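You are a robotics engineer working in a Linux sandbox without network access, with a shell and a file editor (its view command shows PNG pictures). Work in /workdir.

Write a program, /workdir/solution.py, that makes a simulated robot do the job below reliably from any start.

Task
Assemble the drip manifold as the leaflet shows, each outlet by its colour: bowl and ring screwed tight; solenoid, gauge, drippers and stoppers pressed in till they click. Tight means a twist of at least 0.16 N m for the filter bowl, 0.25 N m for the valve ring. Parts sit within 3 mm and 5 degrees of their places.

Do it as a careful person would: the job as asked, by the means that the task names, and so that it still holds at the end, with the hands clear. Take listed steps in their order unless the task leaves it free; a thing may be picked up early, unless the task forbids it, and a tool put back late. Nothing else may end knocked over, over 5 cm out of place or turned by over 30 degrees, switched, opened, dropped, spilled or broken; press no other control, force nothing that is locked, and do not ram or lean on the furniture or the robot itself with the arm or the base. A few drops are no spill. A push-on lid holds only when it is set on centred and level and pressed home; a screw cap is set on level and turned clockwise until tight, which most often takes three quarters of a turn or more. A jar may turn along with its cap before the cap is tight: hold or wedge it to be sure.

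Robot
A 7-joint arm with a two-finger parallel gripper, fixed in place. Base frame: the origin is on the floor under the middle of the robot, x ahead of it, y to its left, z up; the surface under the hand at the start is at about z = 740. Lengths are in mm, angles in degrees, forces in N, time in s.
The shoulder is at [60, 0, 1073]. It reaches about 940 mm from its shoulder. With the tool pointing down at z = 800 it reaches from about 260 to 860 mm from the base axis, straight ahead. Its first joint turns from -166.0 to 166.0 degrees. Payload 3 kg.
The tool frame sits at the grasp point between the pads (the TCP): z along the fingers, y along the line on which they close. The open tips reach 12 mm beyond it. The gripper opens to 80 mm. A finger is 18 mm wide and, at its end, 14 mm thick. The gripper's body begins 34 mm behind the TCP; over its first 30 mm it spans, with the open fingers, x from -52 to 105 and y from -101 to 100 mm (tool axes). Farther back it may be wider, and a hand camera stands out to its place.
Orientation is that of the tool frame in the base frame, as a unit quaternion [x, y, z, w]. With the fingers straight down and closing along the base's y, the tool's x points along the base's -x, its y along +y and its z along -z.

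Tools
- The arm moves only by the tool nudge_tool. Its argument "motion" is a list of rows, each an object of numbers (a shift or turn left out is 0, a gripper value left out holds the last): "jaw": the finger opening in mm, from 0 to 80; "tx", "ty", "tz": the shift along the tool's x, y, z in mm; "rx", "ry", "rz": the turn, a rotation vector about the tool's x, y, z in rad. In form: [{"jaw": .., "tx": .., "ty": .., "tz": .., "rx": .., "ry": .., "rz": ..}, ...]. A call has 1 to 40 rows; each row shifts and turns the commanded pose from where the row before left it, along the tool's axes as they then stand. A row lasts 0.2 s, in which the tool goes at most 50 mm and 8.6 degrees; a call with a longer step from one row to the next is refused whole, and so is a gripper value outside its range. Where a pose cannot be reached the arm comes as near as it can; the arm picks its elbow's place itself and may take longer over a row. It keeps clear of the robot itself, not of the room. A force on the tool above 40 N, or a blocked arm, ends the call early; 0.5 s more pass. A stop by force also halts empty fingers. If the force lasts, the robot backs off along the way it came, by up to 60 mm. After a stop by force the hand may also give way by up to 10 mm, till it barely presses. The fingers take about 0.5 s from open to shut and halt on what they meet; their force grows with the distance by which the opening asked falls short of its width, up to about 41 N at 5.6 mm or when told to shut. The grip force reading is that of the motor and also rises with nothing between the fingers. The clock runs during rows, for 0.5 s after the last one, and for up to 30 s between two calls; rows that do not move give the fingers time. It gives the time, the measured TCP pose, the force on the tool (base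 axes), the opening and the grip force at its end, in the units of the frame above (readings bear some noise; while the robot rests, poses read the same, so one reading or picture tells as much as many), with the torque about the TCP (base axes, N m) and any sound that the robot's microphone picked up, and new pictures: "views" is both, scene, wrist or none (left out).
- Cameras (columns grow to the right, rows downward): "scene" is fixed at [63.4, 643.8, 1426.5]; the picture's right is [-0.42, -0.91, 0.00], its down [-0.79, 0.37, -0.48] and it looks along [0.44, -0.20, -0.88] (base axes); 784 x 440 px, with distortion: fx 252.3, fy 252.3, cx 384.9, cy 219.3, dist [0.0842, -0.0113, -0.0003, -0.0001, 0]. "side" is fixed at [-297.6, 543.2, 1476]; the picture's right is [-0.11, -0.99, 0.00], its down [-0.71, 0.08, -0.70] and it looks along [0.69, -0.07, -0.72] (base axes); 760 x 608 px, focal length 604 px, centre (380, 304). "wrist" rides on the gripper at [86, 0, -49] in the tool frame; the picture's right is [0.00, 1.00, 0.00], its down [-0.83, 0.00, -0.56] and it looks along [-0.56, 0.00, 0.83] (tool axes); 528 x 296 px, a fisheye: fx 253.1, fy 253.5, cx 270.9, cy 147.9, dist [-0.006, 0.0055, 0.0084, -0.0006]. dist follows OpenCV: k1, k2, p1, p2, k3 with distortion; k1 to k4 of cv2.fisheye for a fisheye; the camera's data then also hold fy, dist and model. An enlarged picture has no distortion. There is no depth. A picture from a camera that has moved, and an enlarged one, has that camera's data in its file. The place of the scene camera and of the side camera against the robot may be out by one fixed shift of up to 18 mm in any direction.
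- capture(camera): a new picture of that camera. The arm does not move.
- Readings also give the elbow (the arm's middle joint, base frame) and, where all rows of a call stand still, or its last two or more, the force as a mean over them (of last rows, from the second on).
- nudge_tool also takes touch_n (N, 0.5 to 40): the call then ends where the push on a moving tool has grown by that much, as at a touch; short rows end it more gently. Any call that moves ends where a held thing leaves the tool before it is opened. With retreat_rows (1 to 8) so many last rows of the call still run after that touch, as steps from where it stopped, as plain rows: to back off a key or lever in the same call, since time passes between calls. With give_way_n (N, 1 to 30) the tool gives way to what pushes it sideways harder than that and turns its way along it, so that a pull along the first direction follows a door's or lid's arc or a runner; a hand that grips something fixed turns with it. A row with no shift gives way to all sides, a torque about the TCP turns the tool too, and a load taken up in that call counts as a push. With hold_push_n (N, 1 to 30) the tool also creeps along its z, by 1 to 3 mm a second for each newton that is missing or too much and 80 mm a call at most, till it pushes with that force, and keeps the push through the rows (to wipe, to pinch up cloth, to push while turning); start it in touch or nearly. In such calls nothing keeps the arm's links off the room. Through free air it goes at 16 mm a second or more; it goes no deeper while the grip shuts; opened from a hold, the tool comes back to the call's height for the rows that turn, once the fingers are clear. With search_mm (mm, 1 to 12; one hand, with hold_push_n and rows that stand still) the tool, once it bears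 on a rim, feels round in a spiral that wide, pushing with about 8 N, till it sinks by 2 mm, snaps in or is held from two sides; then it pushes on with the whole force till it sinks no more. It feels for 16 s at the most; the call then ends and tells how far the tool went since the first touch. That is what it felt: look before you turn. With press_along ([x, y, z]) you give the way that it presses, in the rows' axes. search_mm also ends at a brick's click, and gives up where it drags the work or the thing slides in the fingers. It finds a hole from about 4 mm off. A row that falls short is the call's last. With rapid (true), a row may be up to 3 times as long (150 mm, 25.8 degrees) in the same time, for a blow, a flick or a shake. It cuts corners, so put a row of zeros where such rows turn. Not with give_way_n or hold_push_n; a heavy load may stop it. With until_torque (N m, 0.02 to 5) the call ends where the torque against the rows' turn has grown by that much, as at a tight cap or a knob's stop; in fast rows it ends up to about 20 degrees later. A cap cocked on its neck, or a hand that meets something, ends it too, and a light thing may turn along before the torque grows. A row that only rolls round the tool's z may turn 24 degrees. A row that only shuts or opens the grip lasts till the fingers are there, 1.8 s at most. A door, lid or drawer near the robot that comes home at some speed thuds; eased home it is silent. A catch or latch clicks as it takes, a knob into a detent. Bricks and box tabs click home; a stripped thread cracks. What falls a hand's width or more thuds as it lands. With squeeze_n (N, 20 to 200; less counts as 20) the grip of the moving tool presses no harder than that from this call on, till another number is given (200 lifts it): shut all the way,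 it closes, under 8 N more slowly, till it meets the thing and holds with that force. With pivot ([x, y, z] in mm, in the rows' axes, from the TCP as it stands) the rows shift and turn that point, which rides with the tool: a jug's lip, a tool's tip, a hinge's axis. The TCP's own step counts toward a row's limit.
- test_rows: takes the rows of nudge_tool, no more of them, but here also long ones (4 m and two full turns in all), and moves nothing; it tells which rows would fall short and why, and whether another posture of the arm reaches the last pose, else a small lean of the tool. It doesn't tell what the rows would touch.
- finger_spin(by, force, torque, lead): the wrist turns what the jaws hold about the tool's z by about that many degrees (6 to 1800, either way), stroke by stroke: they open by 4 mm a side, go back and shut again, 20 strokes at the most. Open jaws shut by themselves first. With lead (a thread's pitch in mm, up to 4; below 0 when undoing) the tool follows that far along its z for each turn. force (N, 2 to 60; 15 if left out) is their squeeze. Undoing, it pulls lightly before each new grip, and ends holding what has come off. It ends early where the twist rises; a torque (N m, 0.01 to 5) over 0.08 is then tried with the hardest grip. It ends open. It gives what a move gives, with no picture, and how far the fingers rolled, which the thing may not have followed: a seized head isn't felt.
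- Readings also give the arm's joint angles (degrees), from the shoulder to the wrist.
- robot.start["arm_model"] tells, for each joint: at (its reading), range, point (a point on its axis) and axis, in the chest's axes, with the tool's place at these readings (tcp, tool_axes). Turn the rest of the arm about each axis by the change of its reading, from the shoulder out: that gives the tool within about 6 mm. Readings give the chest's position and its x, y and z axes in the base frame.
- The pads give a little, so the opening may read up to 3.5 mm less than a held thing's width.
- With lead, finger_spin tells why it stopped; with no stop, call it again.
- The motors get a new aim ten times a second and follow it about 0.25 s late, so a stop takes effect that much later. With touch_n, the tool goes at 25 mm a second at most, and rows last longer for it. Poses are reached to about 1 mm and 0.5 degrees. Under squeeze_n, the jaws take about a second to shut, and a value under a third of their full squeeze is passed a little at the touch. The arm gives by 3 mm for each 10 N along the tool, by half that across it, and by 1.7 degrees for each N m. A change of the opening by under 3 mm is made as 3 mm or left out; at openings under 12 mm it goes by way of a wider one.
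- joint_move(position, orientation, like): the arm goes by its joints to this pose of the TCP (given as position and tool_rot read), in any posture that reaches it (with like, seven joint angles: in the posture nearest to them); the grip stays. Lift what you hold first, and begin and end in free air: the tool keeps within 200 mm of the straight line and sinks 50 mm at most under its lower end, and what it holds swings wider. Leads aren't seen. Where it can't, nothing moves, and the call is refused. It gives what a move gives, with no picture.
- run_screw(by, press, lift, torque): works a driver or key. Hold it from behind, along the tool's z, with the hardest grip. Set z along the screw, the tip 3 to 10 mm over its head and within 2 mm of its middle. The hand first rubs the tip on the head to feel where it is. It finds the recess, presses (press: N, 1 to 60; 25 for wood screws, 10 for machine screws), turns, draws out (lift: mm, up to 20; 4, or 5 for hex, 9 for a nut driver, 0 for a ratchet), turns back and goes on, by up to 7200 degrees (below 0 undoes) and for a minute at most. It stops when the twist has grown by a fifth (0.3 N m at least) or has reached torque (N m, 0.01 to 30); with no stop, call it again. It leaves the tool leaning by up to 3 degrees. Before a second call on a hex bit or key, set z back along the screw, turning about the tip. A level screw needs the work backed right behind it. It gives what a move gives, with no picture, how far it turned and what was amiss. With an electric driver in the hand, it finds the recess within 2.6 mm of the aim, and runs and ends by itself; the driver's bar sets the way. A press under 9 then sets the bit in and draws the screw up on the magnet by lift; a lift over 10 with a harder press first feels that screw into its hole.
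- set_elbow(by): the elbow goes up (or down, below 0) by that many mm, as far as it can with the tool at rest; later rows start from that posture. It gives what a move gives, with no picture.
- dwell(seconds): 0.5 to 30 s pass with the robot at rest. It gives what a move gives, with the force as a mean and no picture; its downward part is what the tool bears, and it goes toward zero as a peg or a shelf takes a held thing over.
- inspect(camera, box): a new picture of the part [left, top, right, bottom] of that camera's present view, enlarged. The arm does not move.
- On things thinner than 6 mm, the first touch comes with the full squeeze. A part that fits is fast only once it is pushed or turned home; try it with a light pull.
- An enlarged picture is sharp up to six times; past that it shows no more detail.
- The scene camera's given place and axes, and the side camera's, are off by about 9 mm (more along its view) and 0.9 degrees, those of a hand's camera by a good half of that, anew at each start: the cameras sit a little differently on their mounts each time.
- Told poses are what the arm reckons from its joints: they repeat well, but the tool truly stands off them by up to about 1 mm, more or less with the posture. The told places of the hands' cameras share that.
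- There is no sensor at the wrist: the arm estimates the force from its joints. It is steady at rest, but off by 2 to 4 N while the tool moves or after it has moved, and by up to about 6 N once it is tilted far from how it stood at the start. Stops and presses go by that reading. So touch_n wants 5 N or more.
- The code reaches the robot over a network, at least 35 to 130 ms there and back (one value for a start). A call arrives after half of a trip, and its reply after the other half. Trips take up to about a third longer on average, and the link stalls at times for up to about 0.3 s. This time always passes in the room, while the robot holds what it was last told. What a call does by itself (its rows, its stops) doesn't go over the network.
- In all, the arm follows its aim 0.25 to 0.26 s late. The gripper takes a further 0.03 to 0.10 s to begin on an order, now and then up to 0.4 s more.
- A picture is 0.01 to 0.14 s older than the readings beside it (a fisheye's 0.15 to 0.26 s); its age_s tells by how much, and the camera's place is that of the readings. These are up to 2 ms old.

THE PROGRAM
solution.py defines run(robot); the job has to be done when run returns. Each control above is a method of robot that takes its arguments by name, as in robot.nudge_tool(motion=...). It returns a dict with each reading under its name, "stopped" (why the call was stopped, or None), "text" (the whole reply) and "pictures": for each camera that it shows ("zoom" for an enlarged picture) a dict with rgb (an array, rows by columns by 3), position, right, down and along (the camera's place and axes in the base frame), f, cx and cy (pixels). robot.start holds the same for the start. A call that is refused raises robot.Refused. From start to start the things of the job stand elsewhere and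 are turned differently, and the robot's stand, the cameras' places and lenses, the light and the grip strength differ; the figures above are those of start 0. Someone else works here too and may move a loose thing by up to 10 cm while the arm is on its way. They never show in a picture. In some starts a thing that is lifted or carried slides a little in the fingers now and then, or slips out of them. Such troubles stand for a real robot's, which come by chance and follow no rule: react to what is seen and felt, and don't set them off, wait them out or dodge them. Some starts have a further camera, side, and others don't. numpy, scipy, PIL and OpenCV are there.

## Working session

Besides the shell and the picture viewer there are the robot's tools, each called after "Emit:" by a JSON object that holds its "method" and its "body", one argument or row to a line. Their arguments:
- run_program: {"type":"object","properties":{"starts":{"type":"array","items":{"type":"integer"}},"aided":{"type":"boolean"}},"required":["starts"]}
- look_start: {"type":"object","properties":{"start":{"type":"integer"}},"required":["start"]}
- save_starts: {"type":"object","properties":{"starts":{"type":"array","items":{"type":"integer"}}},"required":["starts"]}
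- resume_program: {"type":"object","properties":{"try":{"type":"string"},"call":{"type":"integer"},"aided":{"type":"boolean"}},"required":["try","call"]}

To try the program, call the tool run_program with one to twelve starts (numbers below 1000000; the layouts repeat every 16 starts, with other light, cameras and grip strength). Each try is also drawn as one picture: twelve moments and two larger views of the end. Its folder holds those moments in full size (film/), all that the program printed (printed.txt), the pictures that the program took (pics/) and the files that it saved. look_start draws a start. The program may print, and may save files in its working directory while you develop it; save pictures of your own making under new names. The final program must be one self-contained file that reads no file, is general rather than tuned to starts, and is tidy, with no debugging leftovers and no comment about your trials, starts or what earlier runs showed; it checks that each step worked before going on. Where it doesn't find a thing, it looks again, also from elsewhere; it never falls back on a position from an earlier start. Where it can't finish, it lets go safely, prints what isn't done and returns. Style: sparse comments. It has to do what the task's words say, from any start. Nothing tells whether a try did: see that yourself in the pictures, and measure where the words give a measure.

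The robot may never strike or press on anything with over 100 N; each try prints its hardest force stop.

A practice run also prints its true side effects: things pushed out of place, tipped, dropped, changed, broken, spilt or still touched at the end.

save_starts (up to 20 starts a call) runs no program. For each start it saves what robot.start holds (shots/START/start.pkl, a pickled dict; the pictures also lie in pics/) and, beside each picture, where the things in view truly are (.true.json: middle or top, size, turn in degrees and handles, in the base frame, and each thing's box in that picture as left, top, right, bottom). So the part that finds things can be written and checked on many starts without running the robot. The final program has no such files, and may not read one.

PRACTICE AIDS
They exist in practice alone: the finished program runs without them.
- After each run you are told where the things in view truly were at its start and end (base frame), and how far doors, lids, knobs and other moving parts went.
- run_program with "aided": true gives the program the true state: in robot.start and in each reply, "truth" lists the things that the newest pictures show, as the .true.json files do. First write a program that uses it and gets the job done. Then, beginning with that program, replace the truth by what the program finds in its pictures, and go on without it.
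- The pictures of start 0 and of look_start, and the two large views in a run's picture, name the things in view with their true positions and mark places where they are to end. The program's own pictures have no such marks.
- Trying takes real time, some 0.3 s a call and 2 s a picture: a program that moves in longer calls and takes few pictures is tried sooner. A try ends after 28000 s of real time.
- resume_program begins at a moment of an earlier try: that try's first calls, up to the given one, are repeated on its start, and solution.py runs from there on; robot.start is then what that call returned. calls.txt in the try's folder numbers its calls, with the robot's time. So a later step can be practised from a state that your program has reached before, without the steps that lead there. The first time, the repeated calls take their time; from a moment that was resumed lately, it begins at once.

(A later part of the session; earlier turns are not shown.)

View /workdir/m0.png

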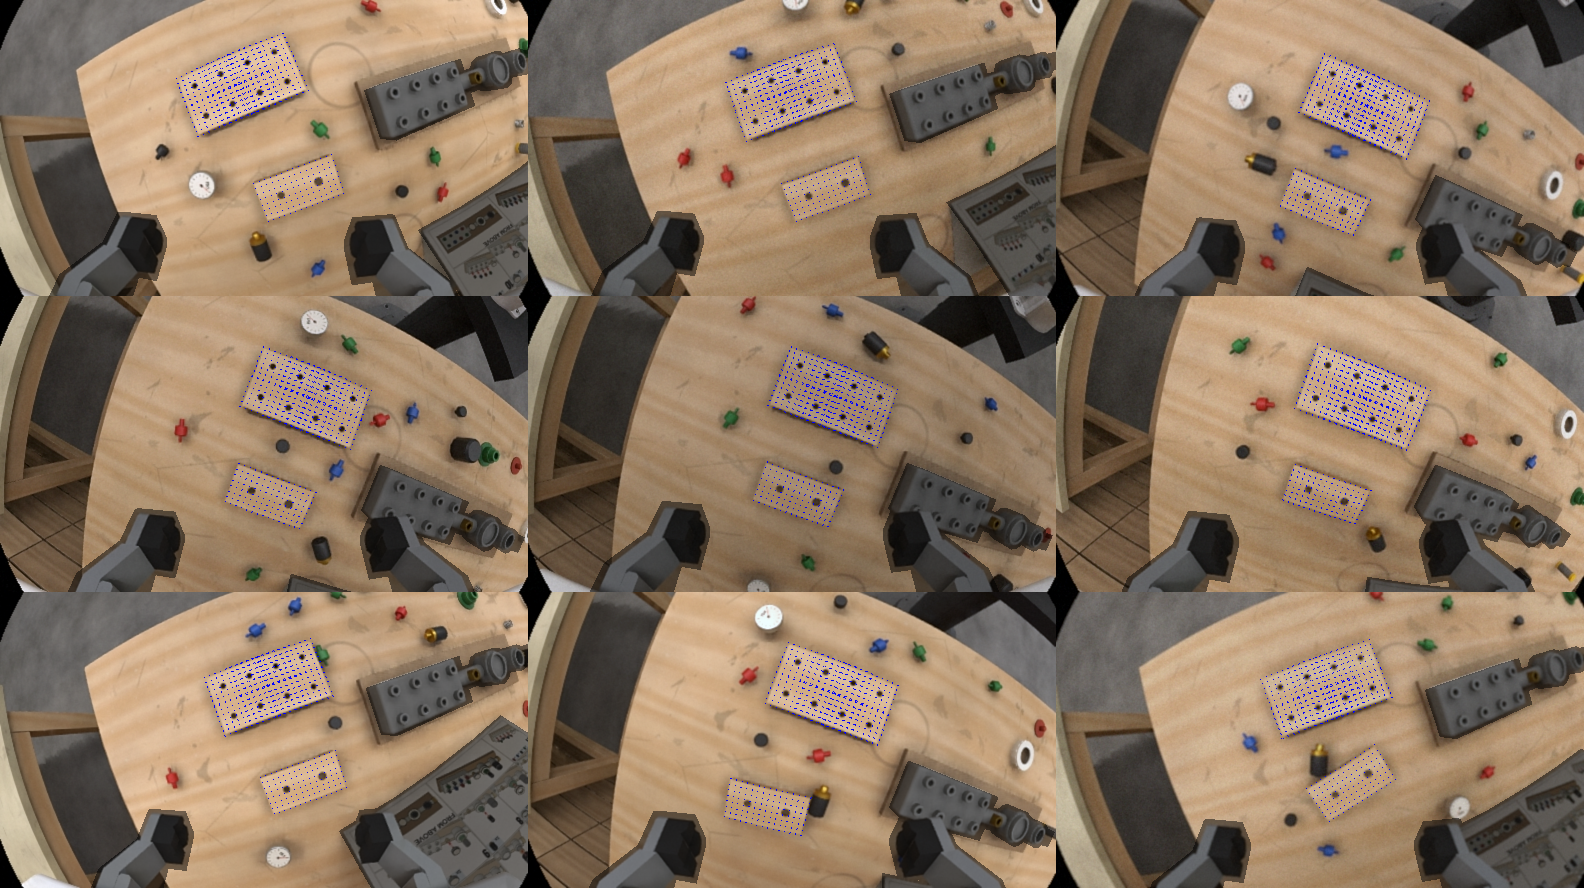

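```bash
cd /workdir/dev && ls -la && cat mk.sh && wc -l p*.py && cat p1_core.py p2a_model.py p2b_parts.py
```

```text
total 288
drwxr-xr-x 2 agent agent  4096 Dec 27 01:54 .
drwxr-xr-x 7 agent agent  4096 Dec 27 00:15 ..
-rw-r--r-- 1 agent agent  2790 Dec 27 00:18 cal0.py
-rw-r--r-- 1 agent agent  2158 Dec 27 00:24 cal1.py
-rw-r--r-- 1 agent agent   240 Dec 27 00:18 cal6.npy
-rw-r--r-- 1 agent agent   240 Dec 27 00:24 cal6b.npy
-rw-r--r-- 1 agent agent   327 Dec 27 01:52 cal_32.pkl
-rw-r--r-- 1 agent agent   327 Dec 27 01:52 cal_33.pkl
-rw-r--r-- 1 agent agent   327 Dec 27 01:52 cal_34.pkl
-rw-r--r-- 1 agent agent   327 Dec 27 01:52 cal_36.pkl
-rw-r--r-- 1 agent agent   327 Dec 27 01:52 cal_37.pkl
-rw-r--r-- 1 agent agent   327 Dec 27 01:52 cal_40.pkl
-rw-r--r-- 1 agent agent   327 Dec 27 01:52 cal_43.pkl
-rw-r--r-- 1 agent agent   327 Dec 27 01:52 cal_44.pkl
-rw-r--r-- 1 agent agent   327 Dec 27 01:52 cal_45.pkl
-rw-r--r-- 1 agent agent   327 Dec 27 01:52 cal_46.pkl
-rw-r--r-- 1 agent agent  1347 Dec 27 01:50 data.py
-rw-r--r-- 1 agent agent  1470 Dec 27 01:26 dbg.py
-rw-r--r-- 1 agent agent   968 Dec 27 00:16 e1.py
-rw-r--r-- 1 agent agent  2103 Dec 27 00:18 e2.py
-rw-r--r-- 1 agent agent  1189 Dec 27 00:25 e3.py
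-rw-r--r-- 1 agent agent  2578 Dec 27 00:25 e3lib.py
-rw-r--r-- 1 agent agent 53710 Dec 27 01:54 lib.py
-rw-r--r-- 1 agent agent     0 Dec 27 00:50 log.txt
-rw-r--r-- 1 agent agent  2759 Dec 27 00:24 meas.py
-rw-r--r-- 1 agent agent   140 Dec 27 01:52 mk.sh
-rw-r--r-- 1 agent agent   631 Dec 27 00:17 mont.py
-rw-r--r-- 1 agent agent  8469 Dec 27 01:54 p1_core.py
-rw-r--r-- 1 agent agent   624 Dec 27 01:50 p2a_model.py
-rw-r--r-- 1 agent agent  4038 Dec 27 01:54 p2b_parts.py
-rw-r--r-- 1 agent agent  5379 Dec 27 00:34 p3_arm.py
-rw-r--r-- 1 agent agent  7242 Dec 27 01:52 p4a_manifold.py
-rw-r--r-- 1 agent agent  5719 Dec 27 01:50 p4a_old.py
-rw-r--r-- 1 agent agent 11342 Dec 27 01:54 p4b_parts.py
-rw-r--r-- 1 agent agent  3639 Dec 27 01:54 p4c_bench.py
-rw-r--r-- 1 agent agent  4915 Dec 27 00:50 p5_arm.py
-rw-r--r-- 1 agent agent  8062 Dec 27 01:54 p6_plan.py
-rw-r--r-- 1 agent agent  6405 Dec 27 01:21 ph1.py
-rw-r--r-- 1 agent agent  1038 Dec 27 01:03 ph2.py
-rw-r--r-- 1 agent agent  2337 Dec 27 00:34 s1.py
-rw-r--r-- 1 agent agent  1664 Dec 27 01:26 s2.py
-rw-r--r-- 1 agent agent  1604 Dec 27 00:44 t1.py
-rw-r--r-- 1 agent agent   927 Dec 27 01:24 t2.py
-rw-r--r-- 1 agent agent   770 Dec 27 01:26 t3.py
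-rw-r--r-- 1 agent agent   675 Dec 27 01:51 t4.py
-rw-r--r-- 1 agent agent   599 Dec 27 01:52 t5.py
-rw-r--r-- 1 agent agent  1611 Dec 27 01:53 t6.py
-rw-r--r-- 1 agent agent  1381 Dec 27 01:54 t7.py
-rw-r--r-- 1 agent agent  4897 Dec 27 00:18 xlib.py
cd /workdir/dev; cat p1_core.py p2a_model.py p2b_parts.py p3_arm.py p4a_manifold.py p4b_parts.py p4c_bench.py p5_arm.py p6_plan.py > lib.py
  216 p1_core.py
   19 p2a_model.py
   87 p2b_parts.py
  108 p3_arm.py
  133 p4a_manifold.py
  111 p4a_old.py
  216 p4b_parts.py
   68 p4c_bench.py
  115 p5_arm.py
  147 p6_plan.py
   91 ph1.py
   18 ph2.py
 1329 total
"""Assembles the drip manifold by its leaflet. Lengths are in mm, in the robot's base frame."""
import itertools
from dataclasses import dataclass
from functools import cached_property

import cv2
import numpy as np
from scipy.ndimage import map_coordinates
from scipy.optimize import least_squares
from scipy.spatial import ConvexHull
from scipy.spatial.transform import Rotation

TABLE = 740.0
UP = np.array([0.0, 0.0, 1.0])


class Trouble(Exception):
    """A step went wrong in a way that another try may mend."""


# ---------------------------------------------------------------- geometry

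def unit(v):
    v = np.asarray(v, float)
    return v / (np.linalg.norm(v, axis=-1, keepdims=True) + 1e-12)


def length(v):
    return float(np.linalg.norm(v))


def turn(vector):
    return Rotation.from_rotvec(vector).as_matrix()


def turn_vector(matrix):
    return Rotation.from_matrix(matrix).as_rotvec()


def angle_between(a, b):
    return float(np.degrees(np.arccos(np.clip(unit(a) @ unit(b), -1, 1))))


def heading(degrees):
    return np.array([np.cos(np.radians(degrees)), np.sin(np.radians(degrees)), 0.0])


def bearing(v):
    return float(np.degrees(np.arctan2(v[1], v[0])))


def wrap(degrees):
    return (degrees + 180) % 360 - 180


def attitude(yaw, pitch=0.0, roll=0.0):
    """Fingers down with the camera towards `yaw`; a positive pitch raises the camera."""
    x = heading(yaw)
    level = np.column_stack([x, np.cross(-UP, x), -UP])
    return level @ turn([np.radians(roll), 0, 0]) @ turn([0, np.radians(pitch), 0])


def across(axis):
    first = unit(np.cross(axis, UP if abs(axis[2]) < 0.9 else [1.0, 0, 0]))
    return first, np.cross(axis, first)


def circle(count):
    a = np.linspace(0, 2 * np.pi, count, endpoint=False)
    return np.column_stack([np.cos(a), np.sin(a), np.zeros(count)])


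def grid(xs, ys, z, spacing):
    steps = [np.linspace(a, b, int((b - a) / spacing) + 2) for a, b in (xs, ys)]
    return np.dstack([*np.meshgrid(*steps), np.full((len(steps[1]), len(steps[0])), z)]).reshape(-1, 3)


@dataclass
class Frame:
    """Place and heading of something that stands on the bench."""
    x: float
    y: float
    yaw: float
    z: float = TABLE

    @property
    def axes(self):
        return np.column_stack([heading(self.yaw), heading(self.yaw + 90), UP])

    def world(self, points):
        return np.asarray(points, float) @ self.axes.T + [self.x, self.y, self.z]

    def local(self, points):
        return (np.asarray(points, float) - [self.x, self.y, self.z]) @ self.axes

    def nudged(self, change, pivot=np.zeros(3)):
        """Shifted along its own axes and turned about its own point `pivot`: `change` is x, y, yaw and maybe z."""
        dx, dy, yaw, dz = (*change, 0)[:4]
        x, y, z = self.world(pivot + [dx, dy, dz]) - Frame(0, 0, self.yaw + yaw, 0).world(pivot)
        return Frame(x, y, self.yaw + yaw, z)


class View:
    """A picture with its camera; `mount` corrects the camera's told place and axes."""

    def __init__(self, picture, mount=None, gain=1.0):
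        self.picture = picture
        self.image = np.asarray(picture["rgb"], np.float32) * np.float32(gain)
        self.height, self.width = self.image.shape[:2]
        self.focal = np.array([picture["f"], picture.get("fy", picture["f"])], float)
        self.centre = np.array([picture["cx"], picture["cy"]], float)
        self.model = picture.get("model")
        self.dist = np.array(picture.get("dist", np.zeros(5)), float)
        self.hidden = np.zeros((self.height, self.width), np.uint8)
        self.remount(np.zeros(6) if mount is None else mount)

    def remount(self, mount):
        axes = np.column_stack([self.picture[k] for k in ("right", "down", "along")])
        self.eye = np.asarray(self.picture["position"], float) + axes @ mount[:3]
        self.axes = axes @ turn(np.radians(mount[3:]))
        return self

    def project(self, points):
        c = (np.asarray(points, float) - self.eye) @ self.axes
        k = self.dist
        if self.model == "fisheye":
            r = np.hypot(c[..., 0], c[..., 1]) + 1e-9
            t = np.arctan2(r, c[..., 2])
            scale = t * np.polyval([k[3], k[2], k[1], k[0], 1], t * t) / r
        else:
            scale = 1 / np.maximum(c[..., 2], 1e-3)
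        return c[..., :2] * scale[..., None] * self.focal + self.centre

    def rays(self, pixels):
        n = (np.atleast_2d(pixels) - self.centre) / self.focal
        if self.model == "fisheye":
            n = cv2.fisheye.undistortPoints(n[:, None], np.eye(3), self.dist)[:, 0]
        return unit(np.column_stack([n, np.ones(len(n))]) @ self.axes.T)

    def on_level(self, pixels, z):
        d = self.rays(pixels)
        return self.eye + d * ((z - self.eye[2]) / np.minimum(d[:, 2], -1e-3))[:, None]

    def shows(self, pixels, border=0):
        inside = np.all((pixels >= border) & (pixels <= [self.width - border, self.height - border]), axis=-1)
        column, line = np.moveaxis(np.clip(pixels, 0, [self.width - 1, self.height - 1]).astype(int), -1, 0)
        return inside & (self.hidden[line, column] == 0)

    def scale(self, point):
        """Pixels to a millimetre at that point."""
        return self.focal[0] / length(point - self.eye)

    def sight(self, point):
        """How well the view shows a thing there: less from afar, and less at a slant."""
        return self.scale(point) * unit(self.eye - point)[2] ** 2

    @cached_property
    def colours(self):
        """How much each pixel of the white-balanced view looks like each colour of the parts."""
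        image = blur(self.image, 0.6) + 3
        light = image.mean(2)
        red, blue = np.log(image[..., 0] / image[..., 1]), np.log(image[..., 2] / image[..., 1])
        wood = ((np.abs(red - 0.19) < 0.09) & (np.abs(blue + 0.25) < 0.11) & (light > 45)).astype(np.float32)
        small = cv2.resize(np.dstack([wood * light, wood]), None, fx=0.125, fy=0.125, interpolation=cv2.INTER_AREA)
        sums = blur(small, 4) + 0.02 * small.mean((0, 1)) + [1e-2, 1e-4]
        shade = light / cv2.resize(sums[..., 0] / sums[..., 1], light.shape[::-1])
        maps = {"red": ramp(red, 0.38, 0.62) * ramp(blue, -0.7, -0.45),
                "green": ramp(red, 0.05, -0.25) * ramp(blue, -0.05, -0.2),
                "blue": ramp(blue, 0.0, 0.3) * ramp(blue - red, 0.1, 0.4),
                "yellow": ramp(blue, -0.48, -0.75) * ramp(red, 0.75, 0.55) * ramp(red, -0.1, 0.05) * ramp(shade, 0.12, 0.2)}
        dull = 1 - np.maximum.reduce(list(maps.values()))
        cool = ramp(red - blue, 0.34, 0.2)
        maps["black"] = dull * ramp(shade - 0.3 * cool, 0.38, 0.24)
        maps["grey"] = dull * cool * ramp(shade, 0.25, 0.4)
        maps["white"] = dull * cool * ramp(shade, 0.6, 0.9)
        return maps | {"hole": 1 - maps["white"], "wood": wood, "shade": shade}

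    def hide(self, pieces, pose):
        """Marks the pixels that these convex pieces of the hand cover."""
        for piece in pieces:
            padded = piece + 1.2 * np.sign(piece - piece.mean(0))
            fill(self.hidden, self.project(pose.position + padded @ pose.rot.T), 1)

    def warp(self, image, places):
        """What `image` shows at a grid of places."""
        return cv2.remap(image.astype(np.float32), self.project(places).astype(np.float32) - 0.5, None, cv2.INTER_LINEAR)

    def sample(self, image, pixels):
        at = [pixels[..., 1] - 0.5, pixels[..., 0] - 0.5]
        if image.ndim == 2:
            return map_coordinates(image, at, order=1, mode="nearest")
        return np.stack([map_coordinates(image[..., c], at, order=1, mode="nearest") for c in range(3)], -1)


def ramp(value, low, high):
    return np.clip((value - low) / (high - low), 0, 1)


def fill(canvas, pixels, value):
    hull = cv2.convexHull(np.round((np.clip(pixels.reshape(-1, 2), -4e3, 4e3) - 0.5) * 8).astype(np.int32))
    cv2.fillConvexPoly(canvas, hull, value, cv2.LINE_8, 3)


def blur(image, sigma):
    return cv2.GaussianBlur(image, (0, 0), sigma)


def peak(profiles, offsets):
    """Place and height of each row's maximum, and whether it lies inside the row."""
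    rows = np.arange(len(profiles))
    k = profiles.argmax(1)
    inner = (k > 0) & (k < len(offsets) - 1)
    k = np.clip(k, 1, len(offsets) - 2)
    a, b, c = (profiles[rows, k + d] for d in (-1, 0, 1))
    fine = np.clip(0.5 * (a - c) / np.minimum(a - 2 * b + c, -1e-9), -1, 1)
    return offsets[k] + fine * (offsets[1] - offsets[0]), b, inner


# ---------------------------------------------------------------- the manifold

@dataclass(eq=False)
class Port:
    """A chamfered bore. The manifold's frame lies on the bench under the outlets, with x along the flow."""
    top: np.ndarray
    radius: float

    def at(self, height):
        return np.array([*self.top[:2], height])


FILTER = Port(np.array([-260.0, 0, 70]), 12.8)
VALVE = Port(np.array([-182.0, 0, 68]), 20.4)
SOCKET = Port(np.array([-182.0, 0, 100]), 6.2)
GAUGE_PORT = Port(np.array([-116.0, 0, 62]), 5.2)
OUTLETS = [Port(np.array([x, y, 66.0]), 4.2) for y in (21, -21) for x in (-60, -20, 20, 60)]


# ---------------------------------------------------------------- the parts

@dataclass(eq=False)
class Kind:
    """A turned part. `bands` are (radius, height, colour up to the next band), from its foot up."""
    name: str
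    bands: list
    rests: tuple
    marks: tuple = ()

    def __post_init__(self):
        self.profile = np.array([band[:2] for band in self.bands], float)
        self.colours = [band[2] if len(band) > 2 else None for band in self.bands]
        self.radius, self.height = self.profile.max(0)
        self.palette = set(self.colours) - {None, "steel"}


def dripper(colour):
    outline = [(3, 0), (4, 1), (4, 11), (9, 11), (10, 12), (10, 24), (8, 26), (2, 26), (2, 31), (2.8, 31), (1.8, 36)]
    return Kind(colour + " dripper", [(r, h, colour) for r, h in outline], (90, 0))


def plain(name, colour, outline, rests, marks=()):
    return Kind(name, [(r, h, colour) for r, h in outline], rests, marks)


SCREEN = Kind("filter screen", [(11, 0, "yellow"), (12, 1, "yellow"), (12, 8), (11.6, 8, "grey"), (11.6, 61.5),
                                (12, 61.5, "yellow"), (12, 69, "yellow"), (11, 70)], (0, 90))
BOWL = plain("filter bowl", "black", [(21.5, 0), (21.5, 40), (21, 40), (21, 43), (17, 47)], (0, 90))
DIAPHRAGM = plain("diaphragm", "red", [(20, 0), (20, 3), (6, 3), (6, 17), (5, 18)], (0, 135))
SPRING = plain("spring", "grey", [(7.8, 0), (8.7, 0.9), (8.7, 17.1), (7.8, 18)], (0, 90), ((6.6, 18, None),))
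BONNET = plain("bonnet", "green", [(24.3, 0), (24.3, 2.4), (23.7, 3), (16, 3), (16, 20), (14, 22), (11, 22),
                                   (11, 31.3), (10.3, 32)], (0, 115, 180))
RING = plain("valve ring", "white", [(29.8, 0), (29.8, 14.5), (29.3, 14.5), (29.3, 17.2), (28.5, 18)], (0, 90),
             ((16.8, 17, "hole"),))
SOLENOID = Kind("solenoid", [(5, 0, "yellow"), (6, 1, "yellow"), (6, 9), (13, 9, "yellow"), (13, 15),
                             (13.5, 15, "black"), (13.5, 45, "black"), (11.5, 47), (5, 47, "black"), (5, 50)], (90, 0))
GAUGE = Kind("gauge", [(4, 0, "yellow"), (5, 1, "yellow"), (5, 19), (19, 19, "steel"), (20, 20, "steel"),
                       (20, 33.5, "grey"), (18.6, 35)], (0, 47, 90, 180), ((17.8, 35.3, "white"),))
STOPPER = plain("black stopper", "black", [(3, 0), (4, 1), (4, 11), (9, 11), (10, 12), (10, 22), (8.5, 23.5)],
                (0, 90, 61, 180))
FITTINGS = {"red": dripper("red"), "green": dripper("green"), "blue": dripper("blue"), "black": STOPPER}
KINDS = [SCREEN, BOWL, DIAPHRAGM, SPRING, BONNET, RING, SOLENOID, GAUGE, *FITTINGS.values()]


@dataclass(eq=False)
class Part:
    kind: Kind
    foot: np.ndarray
    axis: np.ndarray
    score: float = 0.0
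    sight: float = 0.0

    @classmethod
    def resting(cls, kind, middle, tilt, yaw, floor=TABLE):
        t = np.radians(tilt)
        axis = np.cos(t) * UP + np.sin(t) * heading(yaw)
        foot = np.array([middle[0], middle[1], 0.0]) - axis * kind.height / 2
        foot[2] = floor - (kind.profile @ [-np.sin(t), np.cos(t)]).min()
        return cls(kind, foot, axis)

    def at(self, height):
        return self.foot + height * self.axis

    @property
    def middle(self):
        return self.at(self.kind.height / 2)

    @property
    def tilt(self):
        return angle_between(self.axis, UP)

    def moved(self, shift, rot=np.eye(3), pivot=np.zeros(3)):
        return Part(self.kind, pivot + shift + rot @ (self.foot - pivot), rot @ self.axis, self.score, self.sight)

    def rings(self, profile, count):
        around = circle(count)[:, :2] @ np.array(across(self.axis))
        return self.foot + profile[:, None, 1:] * self.axis + profile[:, None, :1] * around

    @cached_property
    def skin(self):
        spacing = 4.0
        closed = np.vstack([[0, 0], self.kind.profile, [0, self.kind.height]])
        dense = np.vstack([np.linspace(a, b, int(length(b - a) / spacing) + 2)[1:] for a, b in zip(closed, closed[1:])])
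        return np.vstack([self.rings(row[None], max(1, int(np.ceil(2 * np.pi * row[0] / spacing))))[0] for row in dense])
```

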